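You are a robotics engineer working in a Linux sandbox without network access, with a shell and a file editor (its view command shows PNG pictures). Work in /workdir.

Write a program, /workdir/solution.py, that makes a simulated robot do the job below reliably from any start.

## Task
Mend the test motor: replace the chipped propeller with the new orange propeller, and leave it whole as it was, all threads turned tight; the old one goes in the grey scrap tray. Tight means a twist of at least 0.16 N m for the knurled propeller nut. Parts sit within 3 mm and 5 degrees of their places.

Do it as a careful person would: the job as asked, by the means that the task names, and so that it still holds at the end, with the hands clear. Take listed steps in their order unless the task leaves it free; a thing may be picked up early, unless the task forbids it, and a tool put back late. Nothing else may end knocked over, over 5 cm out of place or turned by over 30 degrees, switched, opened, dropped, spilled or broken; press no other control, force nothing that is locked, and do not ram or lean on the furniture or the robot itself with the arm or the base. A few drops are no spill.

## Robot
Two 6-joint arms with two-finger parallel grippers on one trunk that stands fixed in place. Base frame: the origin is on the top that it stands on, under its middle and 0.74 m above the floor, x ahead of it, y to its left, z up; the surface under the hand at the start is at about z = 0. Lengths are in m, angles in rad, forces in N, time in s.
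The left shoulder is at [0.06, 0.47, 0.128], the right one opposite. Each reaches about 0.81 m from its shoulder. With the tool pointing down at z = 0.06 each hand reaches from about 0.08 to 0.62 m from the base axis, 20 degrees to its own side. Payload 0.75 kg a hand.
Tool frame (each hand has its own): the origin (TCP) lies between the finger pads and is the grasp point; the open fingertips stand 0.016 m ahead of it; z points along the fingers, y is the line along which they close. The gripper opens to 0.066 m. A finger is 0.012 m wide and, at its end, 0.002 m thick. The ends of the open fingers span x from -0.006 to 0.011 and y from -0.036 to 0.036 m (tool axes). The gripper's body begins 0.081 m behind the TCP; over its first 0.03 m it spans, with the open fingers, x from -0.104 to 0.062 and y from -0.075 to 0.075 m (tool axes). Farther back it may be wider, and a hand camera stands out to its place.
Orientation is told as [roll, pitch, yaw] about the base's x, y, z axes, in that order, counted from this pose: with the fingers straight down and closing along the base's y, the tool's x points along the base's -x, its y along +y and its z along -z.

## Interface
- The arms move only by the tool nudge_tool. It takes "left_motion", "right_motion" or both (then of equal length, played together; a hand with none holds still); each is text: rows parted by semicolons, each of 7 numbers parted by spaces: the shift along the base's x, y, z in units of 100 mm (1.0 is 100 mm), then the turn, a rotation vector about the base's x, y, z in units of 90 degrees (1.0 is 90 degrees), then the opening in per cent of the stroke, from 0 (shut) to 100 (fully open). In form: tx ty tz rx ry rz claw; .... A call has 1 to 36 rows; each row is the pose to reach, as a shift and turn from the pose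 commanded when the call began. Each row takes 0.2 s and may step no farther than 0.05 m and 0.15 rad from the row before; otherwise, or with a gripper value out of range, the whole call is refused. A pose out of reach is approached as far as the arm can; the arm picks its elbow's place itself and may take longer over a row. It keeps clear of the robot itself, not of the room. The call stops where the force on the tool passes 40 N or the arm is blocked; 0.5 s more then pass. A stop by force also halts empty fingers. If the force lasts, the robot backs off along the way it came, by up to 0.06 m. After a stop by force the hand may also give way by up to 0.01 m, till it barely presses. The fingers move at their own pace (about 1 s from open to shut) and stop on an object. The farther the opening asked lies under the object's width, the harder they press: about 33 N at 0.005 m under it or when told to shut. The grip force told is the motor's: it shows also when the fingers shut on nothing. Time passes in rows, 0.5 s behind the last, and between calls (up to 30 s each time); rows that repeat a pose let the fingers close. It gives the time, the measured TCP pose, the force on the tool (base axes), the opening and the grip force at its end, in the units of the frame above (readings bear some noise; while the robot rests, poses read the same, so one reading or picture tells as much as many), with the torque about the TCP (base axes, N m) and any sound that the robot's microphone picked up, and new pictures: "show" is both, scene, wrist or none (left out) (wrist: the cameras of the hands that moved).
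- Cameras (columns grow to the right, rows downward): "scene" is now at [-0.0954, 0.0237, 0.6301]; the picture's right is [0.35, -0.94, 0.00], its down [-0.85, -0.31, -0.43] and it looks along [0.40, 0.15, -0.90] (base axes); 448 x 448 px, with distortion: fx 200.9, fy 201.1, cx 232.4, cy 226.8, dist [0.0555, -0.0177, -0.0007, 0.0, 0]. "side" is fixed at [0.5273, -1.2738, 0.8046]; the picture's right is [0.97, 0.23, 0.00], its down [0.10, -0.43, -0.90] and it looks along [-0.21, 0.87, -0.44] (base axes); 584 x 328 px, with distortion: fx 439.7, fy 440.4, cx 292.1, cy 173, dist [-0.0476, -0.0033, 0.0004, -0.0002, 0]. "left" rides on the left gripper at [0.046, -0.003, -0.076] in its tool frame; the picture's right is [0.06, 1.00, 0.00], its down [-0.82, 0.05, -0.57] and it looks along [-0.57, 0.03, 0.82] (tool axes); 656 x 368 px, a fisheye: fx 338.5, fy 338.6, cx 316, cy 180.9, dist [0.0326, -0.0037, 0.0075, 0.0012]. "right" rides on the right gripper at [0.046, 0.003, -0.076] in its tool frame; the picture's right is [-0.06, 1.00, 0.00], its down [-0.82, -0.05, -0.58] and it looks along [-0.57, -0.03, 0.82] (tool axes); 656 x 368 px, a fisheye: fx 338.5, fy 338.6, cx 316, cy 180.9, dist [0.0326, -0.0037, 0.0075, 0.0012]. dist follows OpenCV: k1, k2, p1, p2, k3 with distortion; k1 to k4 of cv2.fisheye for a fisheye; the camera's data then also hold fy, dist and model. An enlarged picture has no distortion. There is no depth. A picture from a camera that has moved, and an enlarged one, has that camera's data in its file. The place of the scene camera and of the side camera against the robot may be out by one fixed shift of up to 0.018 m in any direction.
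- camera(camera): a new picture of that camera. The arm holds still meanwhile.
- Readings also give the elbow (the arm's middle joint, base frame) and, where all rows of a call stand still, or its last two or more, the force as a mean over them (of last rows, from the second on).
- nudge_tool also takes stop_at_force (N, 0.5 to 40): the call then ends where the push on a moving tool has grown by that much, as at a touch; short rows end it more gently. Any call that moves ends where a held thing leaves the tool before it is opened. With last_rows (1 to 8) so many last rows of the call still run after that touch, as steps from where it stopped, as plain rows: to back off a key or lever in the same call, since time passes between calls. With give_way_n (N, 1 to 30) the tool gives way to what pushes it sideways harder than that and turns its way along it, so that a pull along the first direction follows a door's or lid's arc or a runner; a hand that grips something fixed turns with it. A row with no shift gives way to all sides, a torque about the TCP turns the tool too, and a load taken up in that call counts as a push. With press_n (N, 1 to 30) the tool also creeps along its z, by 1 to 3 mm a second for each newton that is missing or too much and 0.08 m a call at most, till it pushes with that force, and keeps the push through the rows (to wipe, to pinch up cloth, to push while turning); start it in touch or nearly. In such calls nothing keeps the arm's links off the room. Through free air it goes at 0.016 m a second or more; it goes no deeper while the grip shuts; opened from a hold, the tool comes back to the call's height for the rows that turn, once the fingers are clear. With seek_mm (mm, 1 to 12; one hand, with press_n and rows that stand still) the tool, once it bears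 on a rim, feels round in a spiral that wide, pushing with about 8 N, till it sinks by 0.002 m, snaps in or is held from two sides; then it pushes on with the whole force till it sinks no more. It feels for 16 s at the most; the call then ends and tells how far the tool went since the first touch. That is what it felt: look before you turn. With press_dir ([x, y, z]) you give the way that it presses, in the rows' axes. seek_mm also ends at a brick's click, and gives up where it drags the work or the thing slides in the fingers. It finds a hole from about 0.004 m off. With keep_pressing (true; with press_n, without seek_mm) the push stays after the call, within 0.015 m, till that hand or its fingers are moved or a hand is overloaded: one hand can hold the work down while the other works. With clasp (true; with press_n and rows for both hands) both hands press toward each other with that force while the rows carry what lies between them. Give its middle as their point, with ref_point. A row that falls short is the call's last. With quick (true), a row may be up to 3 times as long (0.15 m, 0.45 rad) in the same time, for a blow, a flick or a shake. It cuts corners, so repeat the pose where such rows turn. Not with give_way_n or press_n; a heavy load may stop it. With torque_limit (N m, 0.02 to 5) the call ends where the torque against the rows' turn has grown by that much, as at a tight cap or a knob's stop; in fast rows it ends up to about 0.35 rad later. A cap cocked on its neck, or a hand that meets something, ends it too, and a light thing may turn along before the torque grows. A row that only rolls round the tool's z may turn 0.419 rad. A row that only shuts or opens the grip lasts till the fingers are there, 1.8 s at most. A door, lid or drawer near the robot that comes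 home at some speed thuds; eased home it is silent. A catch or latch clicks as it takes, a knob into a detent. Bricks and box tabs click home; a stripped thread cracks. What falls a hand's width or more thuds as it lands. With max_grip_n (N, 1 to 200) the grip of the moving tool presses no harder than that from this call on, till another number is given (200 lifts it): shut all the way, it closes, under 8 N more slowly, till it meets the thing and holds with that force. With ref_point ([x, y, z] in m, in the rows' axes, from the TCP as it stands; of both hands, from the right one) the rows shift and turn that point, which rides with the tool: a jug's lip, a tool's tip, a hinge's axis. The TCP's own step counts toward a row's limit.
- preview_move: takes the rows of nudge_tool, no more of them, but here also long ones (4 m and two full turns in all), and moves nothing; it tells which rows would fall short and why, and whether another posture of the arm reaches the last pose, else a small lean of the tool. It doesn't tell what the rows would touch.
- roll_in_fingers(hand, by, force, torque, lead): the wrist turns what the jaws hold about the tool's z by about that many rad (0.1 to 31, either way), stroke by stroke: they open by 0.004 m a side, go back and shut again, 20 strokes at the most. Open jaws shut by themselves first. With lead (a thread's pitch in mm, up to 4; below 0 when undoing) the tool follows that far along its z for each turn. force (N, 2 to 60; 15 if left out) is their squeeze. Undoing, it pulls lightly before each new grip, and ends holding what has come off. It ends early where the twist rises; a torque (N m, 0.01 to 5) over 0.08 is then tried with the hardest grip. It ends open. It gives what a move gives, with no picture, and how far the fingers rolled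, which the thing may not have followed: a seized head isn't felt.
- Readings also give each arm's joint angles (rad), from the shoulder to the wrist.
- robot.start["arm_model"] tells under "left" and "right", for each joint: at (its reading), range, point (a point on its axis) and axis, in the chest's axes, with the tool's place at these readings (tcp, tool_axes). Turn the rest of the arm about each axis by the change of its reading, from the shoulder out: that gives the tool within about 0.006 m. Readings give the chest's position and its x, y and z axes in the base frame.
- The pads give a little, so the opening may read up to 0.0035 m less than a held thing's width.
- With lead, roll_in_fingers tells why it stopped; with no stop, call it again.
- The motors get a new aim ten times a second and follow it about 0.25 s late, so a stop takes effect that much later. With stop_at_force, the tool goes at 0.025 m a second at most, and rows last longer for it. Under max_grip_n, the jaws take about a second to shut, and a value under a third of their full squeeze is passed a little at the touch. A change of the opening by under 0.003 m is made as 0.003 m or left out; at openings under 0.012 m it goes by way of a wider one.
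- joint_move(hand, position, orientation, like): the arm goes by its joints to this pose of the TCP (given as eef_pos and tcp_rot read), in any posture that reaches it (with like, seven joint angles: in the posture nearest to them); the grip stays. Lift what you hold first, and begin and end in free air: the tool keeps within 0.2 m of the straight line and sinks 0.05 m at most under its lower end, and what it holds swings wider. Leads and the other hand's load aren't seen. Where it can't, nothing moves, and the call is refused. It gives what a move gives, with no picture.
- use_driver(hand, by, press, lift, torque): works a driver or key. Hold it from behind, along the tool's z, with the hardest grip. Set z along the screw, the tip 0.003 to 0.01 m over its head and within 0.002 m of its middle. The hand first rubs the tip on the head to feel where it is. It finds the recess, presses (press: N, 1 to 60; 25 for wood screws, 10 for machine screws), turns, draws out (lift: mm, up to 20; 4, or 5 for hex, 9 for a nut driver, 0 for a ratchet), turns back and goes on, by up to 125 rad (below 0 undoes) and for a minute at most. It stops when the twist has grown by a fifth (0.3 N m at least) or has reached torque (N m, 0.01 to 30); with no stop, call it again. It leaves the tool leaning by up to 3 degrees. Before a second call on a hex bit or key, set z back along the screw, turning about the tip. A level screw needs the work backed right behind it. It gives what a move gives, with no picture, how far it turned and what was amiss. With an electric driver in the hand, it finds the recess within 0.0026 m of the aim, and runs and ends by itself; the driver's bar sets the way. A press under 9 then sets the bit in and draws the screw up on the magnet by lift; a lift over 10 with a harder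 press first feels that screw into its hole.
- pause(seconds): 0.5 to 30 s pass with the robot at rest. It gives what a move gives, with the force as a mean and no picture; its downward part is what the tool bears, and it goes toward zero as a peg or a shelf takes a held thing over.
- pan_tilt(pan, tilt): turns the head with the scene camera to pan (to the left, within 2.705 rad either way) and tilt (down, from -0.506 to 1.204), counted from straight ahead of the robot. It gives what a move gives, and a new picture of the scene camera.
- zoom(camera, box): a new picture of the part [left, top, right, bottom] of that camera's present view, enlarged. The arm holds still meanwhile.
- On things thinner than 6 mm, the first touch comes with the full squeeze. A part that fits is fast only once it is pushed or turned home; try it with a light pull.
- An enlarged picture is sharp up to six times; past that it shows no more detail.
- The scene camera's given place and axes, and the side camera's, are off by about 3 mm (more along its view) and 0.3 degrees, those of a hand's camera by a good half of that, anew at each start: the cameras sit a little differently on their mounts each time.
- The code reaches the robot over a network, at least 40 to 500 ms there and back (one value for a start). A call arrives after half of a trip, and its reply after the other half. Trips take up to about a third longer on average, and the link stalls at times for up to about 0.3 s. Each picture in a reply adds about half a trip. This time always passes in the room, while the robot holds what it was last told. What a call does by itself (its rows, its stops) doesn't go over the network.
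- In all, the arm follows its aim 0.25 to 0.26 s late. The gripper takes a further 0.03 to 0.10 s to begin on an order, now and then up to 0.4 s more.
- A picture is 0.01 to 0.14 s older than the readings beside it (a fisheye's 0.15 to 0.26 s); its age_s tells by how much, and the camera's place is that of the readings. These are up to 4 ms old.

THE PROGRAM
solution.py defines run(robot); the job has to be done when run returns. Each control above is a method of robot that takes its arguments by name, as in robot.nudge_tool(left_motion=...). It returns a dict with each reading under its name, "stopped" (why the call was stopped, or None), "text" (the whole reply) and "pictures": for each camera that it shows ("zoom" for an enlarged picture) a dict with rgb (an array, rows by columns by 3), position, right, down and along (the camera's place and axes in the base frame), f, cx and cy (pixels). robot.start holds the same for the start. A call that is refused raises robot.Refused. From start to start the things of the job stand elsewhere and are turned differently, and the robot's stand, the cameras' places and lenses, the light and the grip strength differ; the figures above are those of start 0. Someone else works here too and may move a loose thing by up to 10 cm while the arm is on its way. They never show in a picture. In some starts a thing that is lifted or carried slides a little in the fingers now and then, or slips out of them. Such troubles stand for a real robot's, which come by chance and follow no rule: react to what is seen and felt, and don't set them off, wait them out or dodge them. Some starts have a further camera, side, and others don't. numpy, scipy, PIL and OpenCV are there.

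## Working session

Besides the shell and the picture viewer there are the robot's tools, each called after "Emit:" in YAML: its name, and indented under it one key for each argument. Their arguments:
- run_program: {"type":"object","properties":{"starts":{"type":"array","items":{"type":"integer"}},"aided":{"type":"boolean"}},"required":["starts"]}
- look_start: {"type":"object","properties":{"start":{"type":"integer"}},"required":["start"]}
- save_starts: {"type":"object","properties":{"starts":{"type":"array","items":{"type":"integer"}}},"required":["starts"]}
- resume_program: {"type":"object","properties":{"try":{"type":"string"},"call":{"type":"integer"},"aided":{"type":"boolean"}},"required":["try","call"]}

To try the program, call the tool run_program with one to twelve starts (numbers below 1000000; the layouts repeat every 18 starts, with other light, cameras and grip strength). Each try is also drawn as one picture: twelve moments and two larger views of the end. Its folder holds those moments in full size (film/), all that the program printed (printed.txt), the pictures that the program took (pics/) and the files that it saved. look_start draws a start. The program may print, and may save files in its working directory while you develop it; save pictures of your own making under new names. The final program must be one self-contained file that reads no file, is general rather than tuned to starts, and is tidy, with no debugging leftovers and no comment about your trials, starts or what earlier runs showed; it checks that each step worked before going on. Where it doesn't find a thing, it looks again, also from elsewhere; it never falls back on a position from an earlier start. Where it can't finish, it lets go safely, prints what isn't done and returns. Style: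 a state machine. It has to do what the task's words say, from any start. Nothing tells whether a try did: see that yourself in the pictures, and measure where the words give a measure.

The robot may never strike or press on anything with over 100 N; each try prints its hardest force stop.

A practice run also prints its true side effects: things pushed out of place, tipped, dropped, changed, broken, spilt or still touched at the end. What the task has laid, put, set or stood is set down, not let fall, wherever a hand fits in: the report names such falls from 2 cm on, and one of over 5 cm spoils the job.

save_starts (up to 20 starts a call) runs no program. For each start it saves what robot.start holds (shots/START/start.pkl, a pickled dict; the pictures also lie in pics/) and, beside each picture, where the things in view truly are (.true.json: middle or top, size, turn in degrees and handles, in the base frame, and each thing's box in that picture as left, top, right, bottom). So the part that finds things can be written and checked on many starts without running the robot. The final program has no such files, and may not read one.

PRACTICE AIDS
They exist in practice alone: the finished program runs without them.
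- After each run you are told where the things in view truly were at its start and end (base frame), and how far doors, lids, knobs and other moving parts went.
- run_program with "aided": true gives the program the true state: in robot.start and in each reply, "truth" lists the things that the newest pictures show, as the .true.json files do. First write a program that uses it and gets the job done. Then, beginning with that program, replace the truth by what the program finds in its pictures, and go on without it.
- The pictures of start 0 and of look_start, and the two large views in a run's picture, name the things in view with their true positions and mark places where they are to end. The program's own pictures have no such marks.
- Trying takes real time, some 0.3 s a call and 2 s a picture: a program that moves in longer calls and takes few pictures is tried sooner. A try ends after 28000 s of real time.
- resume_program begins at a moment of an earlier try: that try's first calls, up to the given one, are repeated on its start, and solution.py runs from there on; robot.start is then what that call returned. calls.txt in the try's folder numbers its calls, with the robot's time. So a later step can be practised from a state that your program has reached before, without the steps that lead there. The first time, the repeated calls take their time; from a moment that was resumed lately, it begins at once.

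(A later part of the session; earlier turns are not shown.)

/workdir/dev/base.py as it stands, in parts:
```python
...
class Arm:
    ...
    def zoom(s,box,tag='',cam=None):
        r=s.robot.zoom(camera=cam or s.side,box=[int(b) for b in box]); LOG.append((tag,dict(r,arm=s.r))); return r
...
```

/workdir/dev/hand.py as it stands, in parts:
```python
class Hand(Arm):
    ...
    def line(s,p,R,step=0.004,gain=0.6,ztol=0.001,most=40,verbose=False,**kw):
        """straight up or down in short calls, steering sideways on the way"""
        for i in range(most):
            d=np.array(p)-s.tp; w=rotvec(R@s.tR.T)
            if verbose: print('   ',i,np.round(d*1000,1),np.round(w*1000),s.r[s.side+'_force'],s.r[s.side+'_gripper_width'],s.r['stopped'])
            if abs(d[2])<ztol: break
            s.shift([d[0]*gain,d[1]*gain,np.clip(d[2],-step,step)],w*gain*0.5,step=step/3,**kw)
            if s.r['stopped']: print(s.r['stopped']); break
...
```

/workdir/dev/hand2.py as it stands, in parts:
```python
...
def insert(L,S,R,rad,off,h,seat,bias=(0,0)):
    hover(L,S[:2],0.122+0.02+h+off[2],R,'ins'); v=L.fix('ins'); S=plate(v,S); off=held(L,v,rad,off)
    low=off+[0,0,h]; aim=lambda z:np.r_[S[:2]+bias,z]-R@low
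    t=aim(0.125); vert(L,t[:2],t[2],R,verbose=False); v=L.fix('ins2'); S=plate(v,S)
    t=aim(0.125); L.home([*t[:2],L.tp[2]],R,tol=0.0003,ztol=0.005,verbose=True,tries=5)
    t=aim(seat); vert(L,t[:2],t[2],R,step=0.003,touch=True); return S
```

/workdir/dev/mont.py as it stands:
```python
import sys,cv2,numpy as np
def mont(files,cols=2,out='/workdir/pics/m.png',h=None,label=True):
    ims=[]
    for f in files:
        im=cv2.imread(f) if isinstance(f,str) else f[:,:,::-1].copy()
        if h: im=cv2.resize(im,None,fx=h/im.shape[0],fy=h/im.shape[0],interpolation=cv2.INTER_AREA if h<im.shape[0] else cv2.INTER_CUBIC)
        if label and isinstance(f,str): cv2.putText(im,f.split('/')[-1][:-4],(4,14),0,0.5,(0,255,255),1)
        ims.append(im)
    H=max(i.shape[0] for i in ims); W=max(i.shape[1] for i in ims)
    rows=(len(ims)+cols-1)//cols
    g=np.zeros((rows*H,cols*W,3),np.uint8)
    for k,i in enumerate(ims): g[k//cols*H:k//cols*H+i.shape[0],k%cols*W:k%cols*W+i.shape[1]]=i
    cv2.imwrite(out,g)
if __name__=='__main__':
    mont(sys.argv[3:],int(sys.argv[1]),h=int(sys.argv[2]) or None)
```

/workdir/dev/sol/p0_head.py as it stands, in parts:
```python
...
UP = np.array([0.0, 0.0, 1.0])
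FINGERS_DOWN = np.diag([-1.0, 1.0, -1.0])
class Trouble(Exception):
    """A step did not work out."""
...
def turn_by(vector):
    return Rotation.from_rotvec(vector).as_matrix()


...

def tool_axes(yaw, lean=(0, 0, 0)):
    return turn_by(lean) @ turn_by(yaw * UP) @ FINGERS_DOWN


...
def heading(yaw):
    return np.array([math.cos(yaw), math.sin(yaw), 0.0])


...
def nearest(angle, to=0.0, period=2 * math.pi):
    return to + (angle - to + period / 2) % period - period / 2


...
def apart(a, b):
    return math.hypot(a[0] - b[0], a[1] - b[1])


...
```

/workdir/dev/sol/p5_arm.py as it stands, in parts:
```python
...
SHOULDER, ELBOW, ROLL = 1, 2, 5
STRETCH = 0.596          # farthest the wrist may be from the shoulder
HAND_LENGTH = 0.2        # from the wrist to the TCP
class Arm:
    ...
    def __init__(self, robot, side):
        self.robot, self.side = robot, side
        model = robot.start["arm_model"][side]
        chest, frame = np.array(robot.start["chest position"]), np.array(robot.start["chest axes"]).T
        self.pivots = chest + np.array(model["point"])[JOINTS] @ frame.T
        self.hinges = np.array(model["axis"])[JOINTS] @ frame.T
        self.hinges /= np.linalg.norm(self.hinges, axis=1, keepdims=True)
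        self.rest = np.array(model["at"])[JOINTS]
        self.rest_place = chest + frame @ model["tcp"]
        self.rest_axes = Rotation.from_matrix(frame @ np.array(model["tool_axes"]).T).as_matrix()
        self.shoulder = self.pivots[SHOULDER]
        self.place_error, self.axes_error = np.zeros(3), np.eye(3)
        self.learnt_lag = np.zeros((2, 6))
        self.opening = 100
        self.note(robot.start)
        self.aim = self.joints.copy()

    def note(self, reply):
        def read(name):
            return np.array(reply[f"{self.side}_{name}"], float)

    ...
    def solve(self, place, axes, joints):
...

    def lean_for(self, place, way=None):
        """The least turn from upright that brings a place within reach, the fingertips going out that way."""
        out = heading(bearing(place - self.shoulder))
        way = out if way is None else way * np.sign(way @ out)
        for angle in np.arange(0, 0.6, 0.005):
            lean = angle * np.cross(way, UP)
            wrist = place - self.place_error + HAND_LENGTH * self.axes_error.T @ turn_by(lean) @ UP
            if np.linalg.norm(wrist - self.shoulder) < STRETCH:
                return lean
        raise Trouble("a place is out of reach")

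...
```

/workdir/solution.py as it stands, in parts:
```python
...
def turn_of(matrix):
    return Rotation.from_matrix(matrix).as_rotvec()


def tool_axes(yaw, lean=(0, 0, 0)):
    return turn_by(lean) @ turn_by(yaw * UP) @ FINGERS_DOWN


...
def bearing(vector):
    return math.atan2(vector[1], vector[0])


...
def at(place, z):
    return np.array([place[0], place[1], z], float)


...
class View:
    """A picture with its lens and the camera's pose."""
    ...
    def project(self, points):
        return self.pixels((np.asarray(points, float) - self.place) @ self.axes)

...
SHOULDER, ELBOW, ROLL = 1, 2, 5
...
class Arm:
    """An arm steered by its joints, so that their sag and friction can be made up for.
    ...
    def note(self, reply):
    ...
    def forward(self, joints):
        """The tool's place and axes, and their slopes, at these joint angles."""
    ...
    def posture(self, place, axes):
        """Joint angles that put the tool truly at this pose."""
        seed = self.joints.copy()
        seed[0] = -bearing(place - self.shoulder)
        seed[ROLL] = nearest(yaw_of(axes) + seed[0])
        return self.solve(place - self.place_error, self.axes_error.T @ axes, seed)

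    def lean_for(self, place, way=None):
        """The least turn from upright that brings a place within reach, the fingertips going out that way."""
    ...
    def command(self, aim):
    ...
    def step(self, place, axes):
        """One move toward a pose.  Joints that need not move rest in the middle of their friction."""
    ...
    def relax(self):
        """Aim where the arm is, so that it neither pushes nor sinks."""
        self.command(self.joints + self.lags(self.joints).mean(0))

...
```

Emit:
run_program:
  starts: [19]

```text
start 19: the program ran to its end; ended at 88 s after 109 calls; force stops 0; side effects: none; picture: runs/028_start19/film.png
truly, at the start (base frame, m): motor test stand middle [0.273, 0.125, 0.061], turned -114.0 degrees; orange propeller middle [0.361, 0.307, 0.006], turned -30.0 degrees; white spinner cone middle [0.273, 0.125, 0.115], turned -114.0 degrees; chipped propeller middle [0.277, 0.134, 0.083], turned -114.0 degrees; scrap top [0.241, -0.099, 0.004], turned -62.0 degrees; grey scrap tray middle [0.241, -0.099, 0.011], turned -62.0 degrees; yellow supply lead middle [0.316, -0.251, 0.003]; yellow plug middle [0.355, -0.29, 0.006], turned -90.0 degrees; leaflet middle [0.621, 0.043, 0.133], turned -93.0 degrees; white plug middle [0.374, -0.343, 0.006], turned -90.0 degrees; white lead middle [0.279, -0.395, 0.002]
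truly, at the end (base frame, m): motor test stand middle [0.273, 0.125, 0.061], turned -114.0 degrees; orange propeller middle [0.361, 0.307, 0.006], turned -30.0 degrees; white spinner cone middle [0.273, 0.125, 0.115], turned -114.0 degrees; chipped propeller middle [0.277, 0.134, 0.083], turned -114.0 degrees; scrap top [0.241, -0.099, 0.004], turned -62.0 degrees; grey scrap tray middle [0.241, -0.099, 0.011], turned -62.0 degrees; yellow supply lead middle [0.316, -0.251, 0.003]; leaflet middle [0.621, 0.043, 0.133], turned -93.0 degrees; yellow plug middle [0.355, -0.29, 0.006], turned -90.0 degrees; white plug middle [0.374, -0.343, 0.006], turned -90.0 degrees; white lead middle [0.279, -0.395, 0.002]
2 0.001 [ 1.4  0.7  1.1  0.6  0.7  4.   0.   0.4  0.7  2.6  0.7  0.2  0.1  1.6 -1.6  1.   1.4  3.3  3.   0.9] lag -5.0 others 3.0
2 0.005 [ 4.   8.2  0.  -2.3  9.6  7.2  4.   2.5  6.1  2.2  5.3 10.2] lag -3.3 others 3.8
2 -0.015 [ -8.3 -12.7 -18.9 -13.2 -15.8 -15.2 -16.1 -15.3 -12.3 -14.2] lag -13.5 others 2.9
0 0.001 [ 1.7  0.2  1.6  0.3  1.   0.4  0.7  2.7 -0.   2.2  0.2  1.   0.2  2.4  0.2  2.1  0.   3.8  0.2  1.4] lag -0.0 others 2.8
4 0.002 [ 0.6 -0.1 -0.4  5.6  0.   0.7  0.3 11.   0.3  0.2  0.  -0.1 -0.5 12.1  0.3  0.3] lag 3.0 others 2.0
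1 0.002 [ 2.2 -0.1  1.7  8.4  0.   0.2  0.9  0.3  9.6  0.3  0.2 -0.1  0.1  8.1 -0.   0.3] lag -1.6 others 3.2
```

```bash
cd /workdir/dev; cat > t3.py <<'E'
np.set_printoptions(precision=1, suppress=True, linewidth=200)
def run(robot):
    L=Arm(robot,'left')
    P=np.array([0.33,0.15,0.22]); R=tool_axes(-0.9); L.step(P,R); L.step(P,R); L.relax()
    def tau():
        r=robot.pause(seconds=1.0); L.note(r)
        return L.forward(L.joints)[2].T@np.r_[r['left_force'],r['left_wrist_torque']]
    for j,st,n in ((1,0.002,7),(1,-0.004,7),(0,0.0,2),(5,0.02,3),(5,-0.1,3)):
        e=np.eye(6)[j]; t0=tau(); q0=L.joints.copy(); a0=L.aim.copy()
        for i in range(n):
            L.command(L.aim+e*st); t=tau()
            print(j,(L.aim-a0)[j].round(3),'dq',(L.joints-q0)*1000,'dtau',(t-t0)*100)
E
cat sol/p*.py t3.py > /workdir/solution.py
```

```text
(no output)
```

Emit:
run_program:
  starts: [19]

```text
start 19: the program ran to its end; ended at 64 s after 52 calls; force stops 0; side effects: none; picture: runs/029_start19/film.png
truly, at the start (base frame, m): motor test stand middle [0.273, 0.125, 0.061], turned -114.0 degrees; orange propeller middle [0.361, 0.307, 0.006], turned -30.0 degrees; white spinner cone middle [0.273, 0.125, 0.115], turned -114.0 degrees; chipped propeller middle [0.277, 0.134, 0.083], turned -114.0 degrees; scrap top [0.241, -0.099, 0.004], turned -62.0 degrees; grey scrap tray middle [0.241, -0.099, 0.011], turned -62.0 degrees; yellow supply lead middle [0.316, -0.251, 0.003]; yellow plug middle [0.355, -0.29, 0.006], turned -90.0 degrees; leaflet middle [0.621, 0.043, 0.133], turned -93.0 degrees; white plug middle [0.374, -0.343, 0.006], turned -90.0 degrees; white lead middle [0.279, -0.395, 0.002]
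truly, at the end (base frame, m): motor test stand middle [0.273, 0.125, 0.061], turned -114.0 degrees; orange propeller middle [0.361, 0.307, 0.006], turned -30.0 degrees; white spinner cone middle [0.273, 0.125, 0.115], turned -114.0 degrees; chipped propeller middle [0.277, 0.134, 0.083], turned -114.0 degrees; scrap top [0.241, -0.099, 0.004], turned -62.0 degrees; grey scrap tray middle [0.241, -0.099, 0.011], turned -62.0 degrees; yellow supply lead middle [0.316, -0.251, 0.003]; leaflet middle [0.621, 0.043, 0.133], turned -93.0 degrees; yellow plug middle [0.355, -0.29, 0.006], turned -90.0 degrees; white plug middle [0.374, -0.343, 0.006], turned -90.0 degrees; white lead middle [0.279, -0.395, 0.002]
1 0.002 dq [0. 0. 0. 0. 0. 0.] dtau [32.3 25.2 38.3 17.5 21.2 -3. ]
1 0.004 dq [ 0.6  0.2  0.4 -1.  -0.6  0.6] dtau [ 20.6 -30.5 -67.5   5.2 -18.8   1.9]
1 0.006 dq [ 0.2  0.3 -0.   0.  -0.2  0.2] dtau [ 21.2  31.4 157.6   1.   91.9  -1.9]
1 0.008 dq [ 0.2  0.2  0.3  0.  -0.6  0.2] dtau [ -9.8   0.5  51.2 -19.3  38.5  -1. ]
1 0.01 dq [ 0.2 -0.3  2.4  0.  -2.1  0.2] dtau [ 60.9 -70.2 -69.1  20.5   1.9   0.9]
1 0.012 dq [ 0.4 -0.6  3.1  0.  -2.6  0.4] dtau [19.2 26.8 69.3 -2.  50.5 -1. ]
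1 0.014 dq [ 0.3  0.5  1.3  0.  -1.8  0.3] dtau [  9.3  85.  328.1   5.5 184.3   2.1]
1 -0.004 dq [ 0.2 -0.3  1.7  0.  -1.4  0.2] dtau [   1.4  -91.3 -306.3  -14.  -149.5    1.9]
1 -0.008 dq [-0.2 -0.3  1.8 -0.  -1.5 -0.1] dtau [  17.8  -43.4 -163.3   -6.7  -91.4    2. ]
1 -0.012 dq [-0.6 -0.8  1.8  1.  -0.9  0.4] dtau [  14.  -111.9 -395.2   -3.1 -205.6   -0.1]
1 -0.016 dq [-0.6 -0.3  0.4  1.  -0.1  0.4] dtau [ -11.4    1.1 -168.8  -12.7 -113.6   -1.1]
1 -0.02 dq [-0.6 -0.7  0.   1.   0.7  0.4] dtau [  24.4   21.3 -234.7    2.6 -182.9   -0. ]
1 -0.024 dq [-0.6 -0.6 -2.5  1.   3.1  0.4] dtau [  -6.5   28.2 -172.3  -16.7 -153.7   -2. ]
1 -0.028 dq [ 0.1 -2.5 -0.2  0.1 -1.3  0.1] dtau [ -26.5  -70.3 -464.6  -17.5 -283.3   -3.1]
0 0.0 dq [ 0.  -1.2  1.   0.  -0.8  0. ] dtau [-30.5 -10.4  -1.  -10.   -0.6   2. ]
0 0.0 dq [ 0.  -1.7  1.   0.  -0.3  0. ] dtau [ 5.9 -5.1 29.7  7.4 19.2 -1. ]
5 0.02 dq [ 0.3 -1.1 -0.5  1.   2.7 14.4] dtau [ 70.2  79.9 296.2  32.8 155.4   0.1]
5 0.04 dq [-1.  -2.9  0.4  3.9  1.6 35.1] dtau [72.7 11.6 58.  23.5 42.   2. ]
5 0.06 dq [-1.2 -2.7 -1.5 -0.2  2.5 57.8] dtau [ 34.9  58.7 229.2  14.2 121.7   1.1]
5 -0.1 dq [ -0.4  -0.5  -0.7   0.4   0.8 -94.4] dtau [  1.2 -23.  -85.1   1.4 -47.    4. ]
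5 -0.2 dq [  -0.5   -2.4    0.6    2.2   -0.8 -195.5] dtau [ -9.3 -21.7 -77.2   2.3 -32.9   8.9]
5 -0.3 dq [   0.8   -2.1   -0.    -0.5    0.6 -298.3] dtau [ -25.   -90.5 -209.8  -11.8  -89.4    6.9]
```

```bash
cd /workdir; sed -n '5,12p' runs/028_start19/calls.txt | cut -c1-400; ls runs/028_start19; sed -n '72,78p' runs/028_start19/calls.txt | cut -c1-400
```

```text
5 4.5 s joint_move
6 5.3 s joint_move
7 6.3 s joint_move
8 7.1 s joint_move
9 7.9 s joint_move
10 8.7 s joint_move
11 9.5 s joint_move
12 10.3 s joint_move
calls.txt
film
film.png
pics
printed.txt
solution.py
72 58.7 s joint_move
73 59.5 s joint_move
74 60.3 s joint_move
75 61.1 s joint_move
76 61.9 s joint_move
77 62.8 s joint_move
78 63.5 s joint_move
```

```bash
cd /workdir/dev; cat > t4.py <<'E'
np.set_printoptions(precision=1, suppress=True, linewidth=200)
def run(robot):
    L=Arm(robot,'left')
    def jm(p,o,like=True):
        r=robot.joint_move(hand='left',position=list(p),orientation=list(o),like=np.insert(L.joints,2,0).tolist()); L.note(r); return r
    P=np.array([0.33,0.15,0.22]); jm(P,[0,0,-0.93]); jm(P,[0,0,-0.91])
    print([ (round(-0.9+i*0.002,3),jm(P,[0,0,-0.9+i*0.002])['left_tcp_rot'][2]) for i in range(16)])
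    jm(P+[0,0,0.01],[0,0,-0.87]); 
    print([ (i*0.25,round(jm(P+[0,0,0.02+i*0.00025],[0,0,-0.87])['left_eef_pos'][2]*1000,1)) for i in range(24)])
    print([ (i*2,round(jm(P+[0,0,0.028+i*0.002],[0,0,-0.87])['left_eef_pos'][2]*1000-2*i,1)) for i in range(14)])
    o=[]
    for i in range(14):
        r=robot.nudge_tool(left_motion='0 0 0.02 0 0 0 100'); o.append((round(r['left_eef_pos'][2]*1000-2*i,1),round(r['left_eef_pos'][0]*1000,1),round(r['left_eef_pos'][1]*1000,1)))
    print(o)
E
cat sol/p*.py t4.py > /workdir/solution.py
```

```text
(no output)
```

Emit:
run_program:
  starts: [19]

```text
start 19: the program ran to its end; ended at 58 s after 71 calls; force stops 0; side effects: none; picture: runs/030_start19/film.png
truly, at the start (base frame, m): motor test stand middle [0.273, 0.125, 0.061], turned -114.0 degrees; orange propeller middle [0.361, 0.307, 0.006], turned -30.0 degrees; white spinner cone middle [0.273, 0.125, 0.115], turned -114.0 degrees; chipped propeller middle [0.277, 0.134, 0.083], turned -114.0 degrees; scrap top [0.241, -0.099, 0.004], turned -62.0 degrees; grey scrap tray middle [0.241, -0.099, 0.011], turned -62.0 degrees; yellow supply lead middle [0.316, -0.251, 0.003]; yellow plug middle [0.355, -0.29, 0.006], turned -90.0 degrees; leaflet middle [0.621, 0.043, 0.133], turned -93.0 degrees; white plug middle [0.374, -0.343, 0.006], turned -90.0 degrees; white lead middle [0.279, -0.395, 0.002]
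truly, at the end (base frame, m): motor test stand middle [0.273, 0.125, 0.061], turned -114.0 degrees; orange propeller middle [0.361, 0.307, 0.006], turned -30.0 degrees; white spinner cone middle [0.273, 0.125, 0.115], turned -114.0 degrees; chipped propeller middle [0.277, 0.134, 0.083], turned -114.0 degrees; scrap top [0.241, -0.099, 0.004], turned -62.0 degrees; grey scrap tray middle [0.241, -0.099, 0.011], turned -62.0 degrees; yellow supply lead middle [0.316, -0.251, 0.003]; yellow plug middle [0.355, -0.29, 0.006], turned -90.0 degrees; leaflet middle [0.621, 0.043, 0.133], turned -93.0 degrees; white plug middle [0.374, -0.343, 0.006], turned -90.0 degrees; white lead middle [0.279, -0.395, 0.002]
[(-0.9, -0.899), (-0.898, -0.899), (-0.896, -0.899), (-0.894, -0.899), (-0.892, -0.89), (-0.89, -0.892), (-0.888, -0.892), (-0.886, -0.892), (-0.884, -0.885), (-0.882, -0.885), (-0.88, -0.885), (-0.878, -0.885), (-0.876, -0.876), (-0.874, -0.876), (-0.872, -0.878), (-0.87, -0.869)]
[(0.0, 234.7), (0.25, 234.9), (0.5, 235.0), (0.75, 236.3), (1.0, 236.4), (1.25, 236.5), (1.5, 236.6), (1.75, 236.6), (2.0, 236.7), (2.25, 236.8), (2.5, 237.3), (2.75, 237.4), (3.0, 237.5), (3.25, 237.6), (3.5, 237.7), (3.75, 237.7), (4.0, 237.8), (4.25, 238.1), (4.5, 238.1), (4.75, 239.1), (5.0, 239.2), (5.25, 239.3), (5.5, 239.4), (5.75, 239.5)]
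[(0, 241.8), (2, 243.2), (4, 243.1), (6, 241.9), (8, 243.0), (10, 242.0), (12, 243.0), (14, 242.2), (16, 242.9), (18, 242.0), (20, 242.9), (22, 242.3), (24, 242.7), (26, 242.3)]
[(270.1, 329.7, 150.4), (271.2, 329.6, 150.5), (271.0, 329.7, 150.5), (270.8, 329.8, 150.6), (270.9, 329.5, 150.8), (270.3, 330.1, 150.1), (270.4, 330.0, 150.3), (270.4, 329.7, 150.7), (270.6, 330.3, 150.0), (270.6, 330.1, 150.0), (270.7, 330.0, 150.2), (271.1, 329.7, 150.4), (271.3, 330.1, 150.0), (271.8, 330.0, 150.1)]
```

```bash
cd /workdir/dev; cat > t5.py <<'E'
np.set_printoptions(precision=2, suppress=True, linewidth=200)
class A2(Arm):
    nudge=True; idle=0.0; gain=0.5; cart=False; rows=1
    def command(self,aim):
        if not self.nudge or np.abs(aim-self.aim).max()>0.12: return Arm.command(self,aim)
        p0,R0,_=self.forward(self.aim); p1,R1,_=self.forward(aim); self.aim=aim
        row=np.r_[(p1-p0)*10,turn_of(R1@R0.T)/(math.pi/2)]
        self.note(self.robot.nudge_tool(left_motion=';'.join(' '.join('%.6f'%x for x in row*i/self.rows)+' 100' for i in range(1,self.rows+1))))
    def step(self, place, axes):
        move = self.posture(place, axes) - self.joints
        if self.cart and np.abs(move).max()<0.05: return self.command(self.aim+move*0.9)
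        slopes = self.forward(self.joints)[2] * np.array([5, 5, 1, 0.15, 0.15, 0.15])[:, None]
        free = np.ones(6, bool)
        for joint, least in ((SHOULDER, 0.004), (ELBOW, 0.002)):
            if abs(move[joint]) < least:
                free[joint] = False
                move[free] += np.linalg.lstsq(slopes[:, free], slopes[:, joint] * move[joint], rcond=None)[0]
                move[joint] = 0
        move[np.abs(move) < np.array([0.0005, 0, 0, 0.0015, 0.0015, 0.004])] = 0
        goal = self.joints + move
        lags = self.lags(goal)
        rest=lags.mean(0)+self.idle*(np.clip(self.aim-self.joints,*lags)-lags.mean(0))
        self.command(goal + np.where(move == 0, rest, np.where(move > 0, lags[1], lags[0])))
        missed = np.clip(goal - self.joints, -0.006, 0.006) * np.where(np.abs(move) < 0.05, self.gain, 0.2)
        self.learnt_lag += np.array([move < 0, move > 0]) * missed
def run(robot):
    L=A2(robot,'left')
    S=np.array([o for o in robot.camera(camera='scene')['truth'] if 'stand' in o['name']][0]['centre'])
    yaw=bearing(S-L.shoulder); P=at(S,0.19); R=tool_axes(yaw,L.lean_for(P+[0,0,0.035])); L.step(P+[0,0,0.02],R); L.step(P,R)
    for name,kw in (('nudge mid .5',dict(nudge=True,idle=0,gain=0.5)),('nudge keep .5',dict(idle=0.8)),('nudge cart',dict(cart=True)),('jm keep .3',dict(cart=False,nudge=False,gain=0.3))):
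        L.__dict__.update(kw); rng=np.random.default_rng(1); N=[]; L.learnt_lag*=0
        for k in range(7):
            Q=P+rng.normal(size=3)*[0.002,0.002,0.001]
            for i in range(8):
                L.step(Q,R); d=Q-L.place
                if np.hypot(*d[:2])<0.0004 and abs(d[2])<0.001: break
            N.append(i+1)
        e=[]
        for sg in (1,-1):
            for i in range(10):
                Q=Q+[0,0,0.003*sg]; L.step(Q,R); d=Q-L.place; e.append([1000*np.hypot(*d[:2]),1000*d[2]])
        e=np.array(e)
        print(name,N,'rms',np.sqrt((e**2).mean(0)),'max',np.abs(e).max(0),'lag',np.round(L.learnt_lag*1000).astype(int).tolist())
E
cat sol/p*.py t5.py > /workdir/solution.py
```

```text
(no output)
```

Emit:
run_program:
  starts: [19,23,27]
  aided: true

```text
start 19: the program crashed; ended at 0 s after 2 calls; force stops 0; side effects: none; picture: runs/031_start19/film.png
truly, at the start (base frame, m): motor test stand middle [0.273, 0.125, 0.061], turned -114.0 degrees; orange propeller middle [0.361, 0.307, 0.006], turned -30.0 degrees; white spinner cone middle [0.273, 0.125, 0.115], turned -114.0 degrees; chipped propeller middle [0.277, 0.134, 0.083], turned -114.0 degrees; scrap top [0.241, -0.099, 0.004], turned -62.0 degrees; grey scrap tray middle [0.241, -0.099, 0.011], turned -62.0 degrees; yellow supply lead middle [0.316, -0.251, 0.003]; yellow plug middle [0.355, -0.29, 0.006], turned -90.0 degrees; leaflet middle [0.621, 0.043, 0.133], turned -93.0 degrees; white plug middle [0.374, -0.343, 0.006], turned -90.0 degrees; white lead middle [0.279, -0.395, 0.002]
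truly, at the end (base frame, m): motor test stand middle [0.273, 0.125, 0.061], turned -114.0 degrees; orange propeller middle [0.361, 0.307, 0.006], turned -30.0 degrees; white spinner cone middle [0.273, 0.125, 0.115], turned -114.0 degrees; chipped propeller middle [0.277, 0.134, 0.083], turned -114.0 degrees; scrap top [0.241, -0.099, 0.004], turned -62.0 degrees; grey scrap tray middle [0.241, -0.099, 0.011], turned -62.0 degrees; yellow supply lead middle [0.316, -0.251, 0.003]; yellow plug middle [0.355, -0.29, 0.006], turned -90.0 degrees; leaflet middle [0.621, 0.043, 0.133], turned -93.0 degrees; white plug middle [0.374, -0.343, 0.006], turned -90.0 degrees; white lead middle [0.279, -0.395, 0.002]
Traceback (most recent call last):
  File "solution.py", line 437, in command
    reply = self.robot.joint_move(
Refused: it found no way there; nothing moved

During handling of the above exception, another exception occurred:

Traceback (most recent call last):
  File "solution.py", line 504, in run
    yaw=bearing(S-L.shoulder); P=at(S,0.19); R=tool_axes(yaw,L.lean_for(P+[0,0,0.035])); L.step(P+[0,0,0.02],R); L.step(P,R)
                                                                                         ~~~~~~^^^^^^^^^^^^^^^^
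  File "solution.py", line 498, in step
    self.command(goal + np.where(move == 0, rest, np.where(move > 0, lags[1], lags[0])))
    ~~~~~~~~~~~~^^^^^^^^^^^^^^^^^^^^^^^^^^^^^^^^^^^^^^^^^^^^^^^^^^^^^^^^^^^^^^^^^^^^^^^^
  File "solution.py", line 480, in command
    if not self.nudge or np.abs(aim-self.aim).max()>0.12: return Arm.command(self,aim)
                                                                 ~~~~~~~~~~~^^^^^^^^^^
  File "solution.py", line 441, in command
    raise Trouble(f"a move was refused ({refusal})")
<run_path>.Trouble: a move was refused (it found no way there; nothing moved)

start 23: the program ran to its end; ended at 194 s after 238 calls; force stops 0; side effects: none; picture: runs/031_start23/film.png
truly, at the start (base frame, m): motor test stand middle [0.388, 0.048, 0.061], turned -82.0 degrees; orange propeller middle [0.255, 0.214, 0.006], turned 178.0 degrees; white spinner cone middle [0.388, 0.048, 0.115], turned -82.0 degrees; chipped propeller middle [0.386, 0.058, 0.083], turned -82.0 degrees; scrap top [0.194, -0.119, 0.004], turned -84.0 degrees; grey scrap tray middle [0.194, -0.119, 0.011], turned -84.0 degrees; yellow supply lead middle [0.266, -0.25, 0.003]; yellow plug middle [0.305, -0.29, 0.006], turned -90.0 degrees; leaflet middle [0.597, 0.072, 0.133], turned -92.0 degrees; white plug middle [0.325, -0.343, 0.006], turned -90.0 degrees; white lead middle [0.229, -0.395, 0.002]; white plug middle [0.325, -0.447, 0.006], turned -90.0 degrees
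truly, at the end (base frame, m): motor test stand middle [0.388, 0.048, 0.061], turned -82.0 degrees; orange propeller middle [0.255, 0.214, 0.006], turned 178.0 degrees; white spinner cone middle [0.388, 0.048, 0.115], turned -82.0 degrees; chipped propeller middle [0.386, 0.058, 0.083], turned -82.0 degrees; scrap top [0.194, -0.119, 0.004], turned -84.0 degrees; leaflet middle [0.597, 0.072, 0.133], turned -92.0 degrees; grey scrap tray middle [0.194, -0.119, 0.011], turned -84.0 degrees; yellow supply lead middle [0.266, -0.25, 0.003]; yellow plug middle [0.305, -0.29, 0.006], turned -90.0 degrees; white plug middle [0.325, -0.343, 0.006], turned -90.0 degrees; white lead middle [0.229, -0.395, 0.002]; white plug middle [0.325, -0.447, 0.006], turned -90.0 degrees
nudge mid .5 [6, 8, 8, 2, 6, 6, 8] rms [0.61 1.7 ] max [1.27 3.81] lag [[2, -3, -3, -1, -2, 3], [0, 6, 3, 0, 0, -1]]
nudge keep .5 [2, 8, 2, 5, 1, 3, 8] rms [0.6  1.79] max [1.12 3.79] lag [[1, 1, 1, 1, 7, -1], [0, 1, -8, 0, 0, 0]]
nudge cart [4, 3, 8, 8, 8, 8, 8] rms [0.94 3.86] max [ 2.51 12.41] lag [[0, 0, 0, 0, 0, 0], [0, 0, 0, 0, 0, 0]]
jm keep .3 [8, 1, 7, 1, 2, 8, 8] rms [0.6  1.53] max [0.92 3.91] lag [[2, 0, 1, 0, 2, -2], [0, 2, -3, 0, -3, 1]]

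start 27: the program ran to its end; ended at 247 s after 254 calls; force stops 0; side effects: none; picture: runs/031_start27/film.png
truly, at the start (base frame, m): motor test stand middle [0.444, 0.047, 0.061], turned -98.0 degrees; orange propeller middle [0.198, 0.113, 0.006], turned 167.0 degrees; white spinner cone middle [0.444, 0.047, 0.115], turned -98.0 degrees; chipped propeller middle [0.446, 0.056, 0.083], turned -98.0 degrees; scrap top [0.294, -0.122, 0.004], turned -88.0 degrees; grey scrap tray middle [0.294, -0.122, 0.011], turned -88.0 degrees; yellow supply lead middle [0.316, -0.25, 0.003]; yellow plug middle [0.355, -0.29, 0.006], turned -90.0 degrees; white plug middle [0.375, -0.343, 0.006], turned -90.0 degrees; leaflet middle [0.653, 0.069, 0.133], turned -90.0 degrees; white lead middle [0.279, -0.395, 0.002]
truly, at the end (base frame, m): motor test stand middle [0.444, 0.047, 0.061], turned -98.0 degrees; orange propeller middle [0.198, 0.113, 0.006], turned 167.0 degrees; white spinner cone middle [0.444, 0.047, 0.115], turned -98.0 degrees; chipped propeller middle [0.446, 0.056, 0.083], turned -98.0 degrees; scrap top [0.294, -0.122, 0.004], turned -88.0 degrees; leaflet middle [0.653, 0.069, 0.133], turned -90.0 degrees; grey scrap tray middle [0.294, -0.122, 0.011], turned -88.0 degrees; yellow supply lead middle [0.316, -0.25, 0.003]; yellow plug middle [0.355, -0.29, 0.006], turned -90.0 degrees; white plug middle [0.375, -0.343, 0.006], turned -90.0 degrees; white lead middle [0.279, -0.395, 0.002]
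nudge mid .5 [5, 5, 4, 6, 5, 8, 6] rms [0.61 2.33] max [1.42 3.71] lag [[2, 5, -2, 2, -5, 1], [0, 7, 2, -1, -3, 1]]
nudge keep .5 [8, 7, 5, 2, 5, 8, 8] rms [0.83 2.75] max [1.57 6.79] lag [[1, 5, 8, 0, -2, -1], [1, 3, -3, 0, -12, 1]]
nudge cart [3, 8, 8, 8, 8, 8, 8] rms [1.08 4.58] max [ 1.82 10.71] lag [[0, 0, 0, 0, 0, 0], [0, 0, 0, 0, 0, 0]]
jm keep .3 [8, 8, 1, 8, 4, 7, 2] rms [0.61 1.85] max [1.34 4.11] lag [[1, 3, 0, 0, 0, -1], [0, 1, -4, 1, -2, 2]]
```

```bash
cd /workdir; ls runs/027_start27/pics/*.png; python3 dev/mont.py 4 368 $(for s in 19 23 27; do ls runs/027_start$s/pics/*.png | tail -5 | grep -v zzz | sed -n '1p;2p;4p;5p'; done)
```

```text
runs/027_start27/pics/000_left.png
runs/027_start27/pics/000_right.png
runs/027_start27/pics/000_scene.png
runs/027_start27/pics/000_side.png
runs/027_start27/pics/003_scene.png
runs/027_start27/pics/004_zoom.png
runs/027_start27/pics/005_zoom.png
runs/027_start27/pics/006_left.png
runs/027_start27/pics/010_left.png
runs/027_start27/pics/063_left.png
```

View /workdir/pics/m.png

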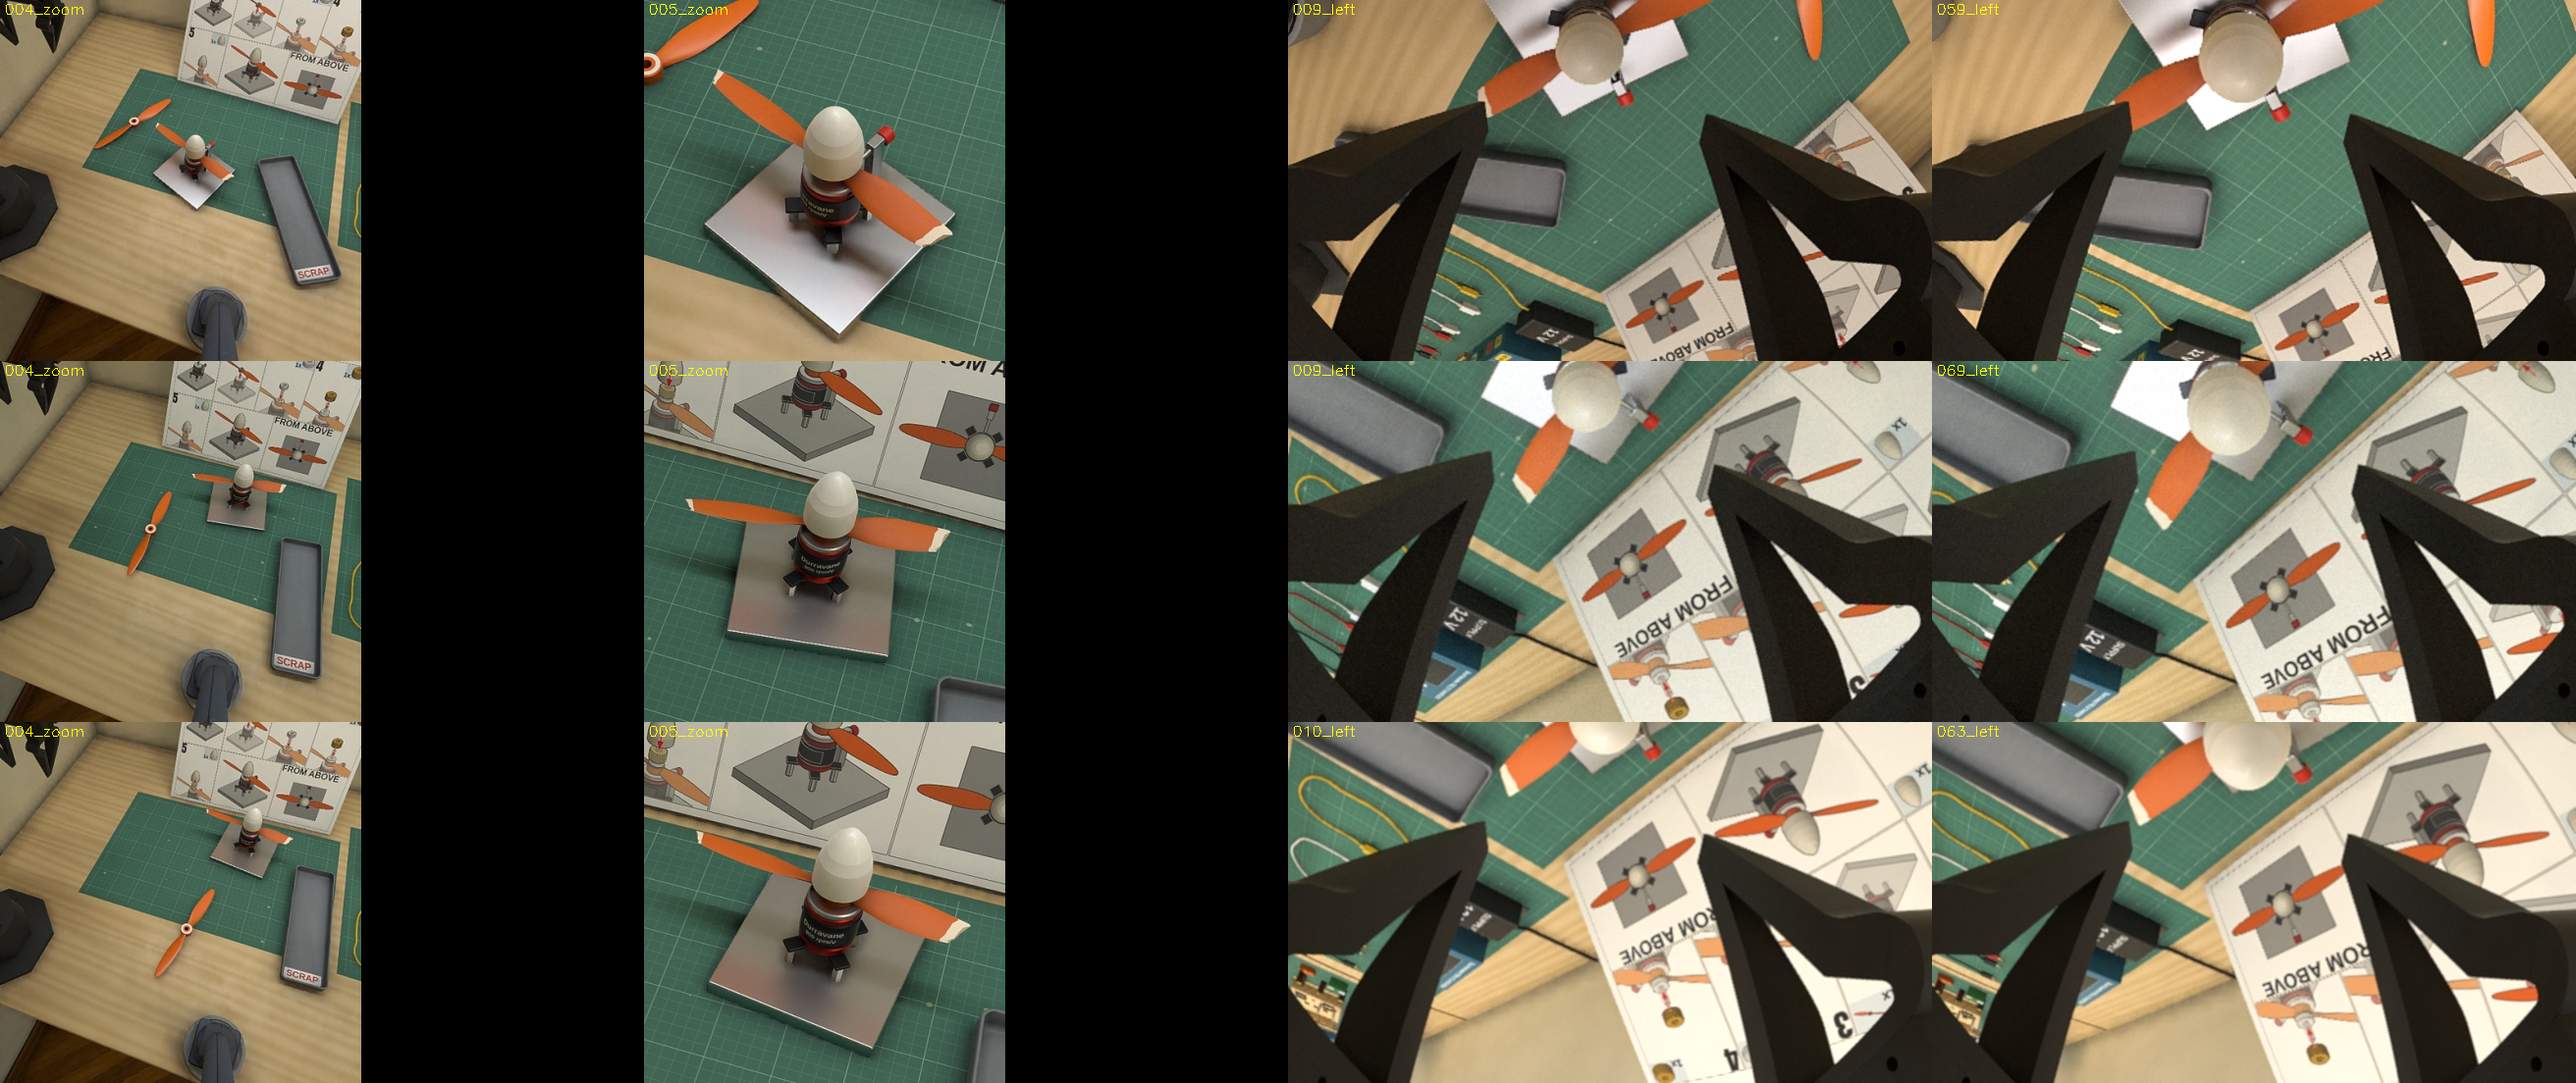

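```bash
cd /workdir/dev; python3 - <<'E'
import re
s=open('sol/p5_arm.py').read()
i=s.index('    def lean_for('); 
s=s[:i]+'''    def stretch(self, place, axes):
        """How far the wrist is from the shoulder at this pose."""
        wrist = place - self.place_error - HAND_LENGTH * self.axes_error.T @ axes[:, 2]
        return float(np.linalg.norm(wrist - self.shoulder))

    def reaching(self, place, yaw, pitch=0.0, limit=STRETCH):
        """The tool's axes, with as little outward lean as brings the place within reach."""
        outward = heading(bearing(place - self.shoulder) - math.pi / 2)
        for lean in np.arange(0, 0.6, 0.005):
            axes = turn_by(lean * outward) @ tool_axes(yaw, pitch)
            if self.stretch(place, axes) < limit:
                return axes
        raise Trouble("a place is out of reach")

    def roll_for(self, place, yaw):
        """The last joint's angle at which the tool has this yaw."""
        return nearest(yaw - bearing(place - self.shoulder))

    def lags(self, joints):
        """How far each joint's aim leads it when it moves backward (first row) or forward."""
        far = apart(self.forward(joints)[0], self.shoulder) - 0.26
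        sag = np.array([-0.7, -11 - 60 * far, -7.5, 0, 1.5, 0]) / 1000
        friction = np.array([2.9, 14 + 25 * far, 8.5, 2.5, 5, 3]) / 1000
        return np.array([sag - friction, sag + friction]) + self.learnt_lag

    def send(self, rows, **options):
        """Play rows of shift, turn and opening; gives why they were stopped, if they were."""
        text = ";".join(" ".join(f"{x:.6f}" for x in (*shift * 10, *turn / (math.pi / 2), opening))
                        for shift, turn, opening in rows)
        try:
            reply = self.robot.nudge_tool(**{f"{self.side}_motion": text}, **options)
        except self.robot.Refused as refusal:
            raise Trouble(f"a move was refused ({refusal})")
        self.note(reply)
        if reply["stopped"]:
            self.aim = None
        return reply["stopped"]

    def take_aim(self):
        """Make the commanded pose known again: a move by the joints to where the arm already is."""
        self.aim = self.joints + self.lags(self.joints).mean(0)
        place, axes, _ = self.forward(self.aim)
        try:
            self.note(self.robot.joint_move(
                hand=self.side, position=place.tolist(), like=np.insert(self.aim, 2, 0).tolist(),
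                orientation=Rotation.from_matrix(axes @ FINGERS_DOWN).as_euler("xyz").tolist()))
        except self.robot.Refused:
            self.aim = self.joints.copy()

    def follow(self, aims, openings=None, **options):
        if self.aim is None:
            self.take_aim()
        for first in range(0, len(aims), 22):
            place, axes, _ = self.forward(self.aim)
            poses = [self.forward(aim) for aim in aims[first:first + 22]]
            self.aim = aims[first + len(poses) - 1]
            stopped = self.send([(p - place, turn_of(a @ axes.T), opening) for (p, a, _), opening
                                 in zip(poses, openings or [self.opening] * len(poses))], **options)
            if stopped:
                raise Trouble(f"a move was stopped ({stopped})")

    def sparing(self, move):
        """The same small move with the stiffest joints left still, where others can stand in."""
        slopes = self.forward(self.joints)[2] * np.array([5, 5, 1, 0.15, 0.15, 0.15])[:, None]
        free = np.ones(6, bool)
        for joint, least in ((SHOULDER, 0.004), (ELBOW, 0.002)):
            if abs(move[joint]) < least:
                free[joint] = False
                move[free] += np.linalg.lstsq(slopes[:, free], slopes[:, joint] * move[joint], rcond=None)[0]
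                move[joint] = 0
        return np.where(np.abs(move) < np.array([0.0005, 0, 0, 0.0015, 0.0015, 0.004]), 0, move)

    def go(self, place, axes, pace=0.025):
        """Move along a straight line, each joint aimed ahead by its lag."""
        if self.aim is None:
            self.take_aim()
        start, goal = self.joints, self.posture(place, axes)
        if abs(goal[ROLL]) > ROLL_RANGE:
            raise Trouble("the wrist cannot turn that far")
        ends = self.forward(start)[0], self.forward(goal)[0]
        move = goal - start
        turn = abs(move[ROLL] - move[0]) + np.linalg.norm(axes[:, 2] - self.axes[:, 2])
        count = math.ceil(max(np.linalg.norm(ends[1] - ends[0]) / pace, turn / 0.11, 1))
        path = [start + self.sparing(move.copy())] if count == 1 else [
            self.solve(ends[0] + t * (ends[1] - ends[0]), self.forward(start + t * move)[1], start + t * move)
            for t in np.arange(1, count + 1) / count]
        aims, lag = [], self.aim - start
        for before, joints in zip([start] + path, path):
            lags, way = self.lags(joints), np.sign(np.round(joints - before, 4))
            resting = 0.8 * np.clip(lag, *lags) + 0.2 * lags.mean(0)
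            lag = np.where(way == 0, resting, np.where(way > 0, lags[1], lags[0]))
            aims.append(joints + lag)
        self.follow(aims)
        missed = np.clip(path[-1] - self.joints, -0.006, 0.006) * (0.45 if count == 1 else 0.2)
        self.learnt_lag = np.clip(self.learnt_lag + np.array([way < 0, way > 0]) * missed, -0.015, 0.015)

    def settle(self, place, axes, within=0.0005, height=0.001, tries=8):
        """Move till the tool is that near to a pose."""
        for _ in range(tries):
            if (apart(place, self.place) < within and abs(place[2] - self.place[2]) < height
                    and np.linalg.norm(turn_of(axes @ self.axes.T)) < 0.012 + 5 * within):
                return
            self.go(place, axes, pace=0.01)

    def grip(self, opening, force=15):
        """Work the fingers, with the arm aimed so that it neither pushes nor sinks meanwhile."""
        aim, before, self.opening = self.joints + self.lags(self.joints).mean(0), self.opening, opening
        self.follow([aim, aim], [before, opening], max_grip_n=force)

    def roll(self, to, pace=0.41, **options):
        """Turn the last joint alone to that angle; gives why it stopped short, if it did."""
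        if self.aim is None:
            self.take_aim()
        angle = to - self.aim[ROLL]
        turn, count = self.forward(self.aim)[2][3:, ROLL] * angle, max(1, math.ceil(abs(angle) / pace))
        self.aim = np.r_[self.aim[:ROLL], to]
        return self.send([(np.zeros(3), turn * k / count, self.opening) for k in range(1, count + 1)], **options)


'''
s=s.replace("        self.aim = self.joints.copy()\n\n    def note","        self.aim = None\n\n    def note")
s=s.replace("STRETCH = 0.596          # farthest the wrist may be from the shoulder","ROLL_RANGE = 3.03\nSTRETCH = 0.585          # the wrist's distance from the shoulder up to which the arm steers well")
open('sol/p5_arm.py','w').write(s)
s=open('sol/p0_head.py').read()
s=s.replace('''def tool_axes(yaw, lean=(0, 0, 0)):
    return turn_by(lean) @ turn_by(yaw * UP) @ FINGERS_DOWN
''','''def tool_axes(yaw, pitch=0.0):
    """The hand's camera looks toward yaw; pitch swings the fingertips that way, about their closing line."""
    return turn_by(yaw * UP) @ turn_by([0, -pitch, 0]) @ FINGERS_DOWN
''')
open('sol/p0_head.py','w').write(s)
E
cat > t6.py <<'E'
import pickle
def run(robot):
    L=Arm(robot,'left'); out=[]
    d=np.array([0.28,-0.42,0.28])-robot.start['right_eef_pos']
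    if robot.start['right_eef_pos'][1]>-0.35:
        robot.nudge_tool(right_motion=';'.join('%f %f %f 0 0 0 100'%tuple(d*10*i/12) for i in range(1,13)))
    L.go(np.array([0.26,0.42,0.30]),tool_axes(0))
    r=robot.pan_tilt(pan=0.33,tilt=1.0); v=View(r['pictures']['scene'])
    uv=v.project([[x,y,0] for x in (0.12,0.56) for y in (-0.2,0.46)]); c=(uv.min(0)+uv.max(0))/2; h=(uv.max(0)-uv.min(0)).max()/2
    r=robot.zoom(camera='scene',box=[int(x) for x in (*(c-h),*(c+h))])
    T={o['name']:o for o in r['truth']}; out.append(('scene',r))
    S=np.array(T['motor test stand']['centre'])
    c=v.project([0.38,0.17,0]); h=52
    out.append(('scenez',robot.zoom(camera='scene',box=[int(x) for x in (*(c-h),*(c+h))])))
    yaw=bearing(S-L.shoulder)+2.85
    P=at(S,0.2); pitch=0
    while L.stretch(P,tool_axes(yaw,pitch))>STRETCH: pitch-=0.01
    R=tool_axes(yaw,pitch); L.go(P+[0,0,0.01],R); L.go(P,R)
    def pic(tag):
        r=robot.camera(camera='left'); out.append((tag,dict(r,p=L.place,R=L.axes)))
    pic('hover')
    Q=at(T['orange propeller']['centre'],0.2); y=nearest(math.radians(T['orange propeller']['yaw']),0,math.pi)
    L.go(Q,L.reaching(Q,y)); pic('prop')
    tr=T['grey scrap tray']; Q=at(tr['centre'],0.14); y=nearest(math.radians(tr['yaw']+90),0,math.pi)
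    L.go(P,R); Q2=at(Q,0.2); L.go(Q2,L.reaching(Q2,y)); L.go(Q,L.reaching(Q,y)); pic('tray')
    pickle.dump(out,open('log.pkl','wb'))
E
cat sol/p*.py t6.py > /workdir/solution.py
```

```text
(no output)
```

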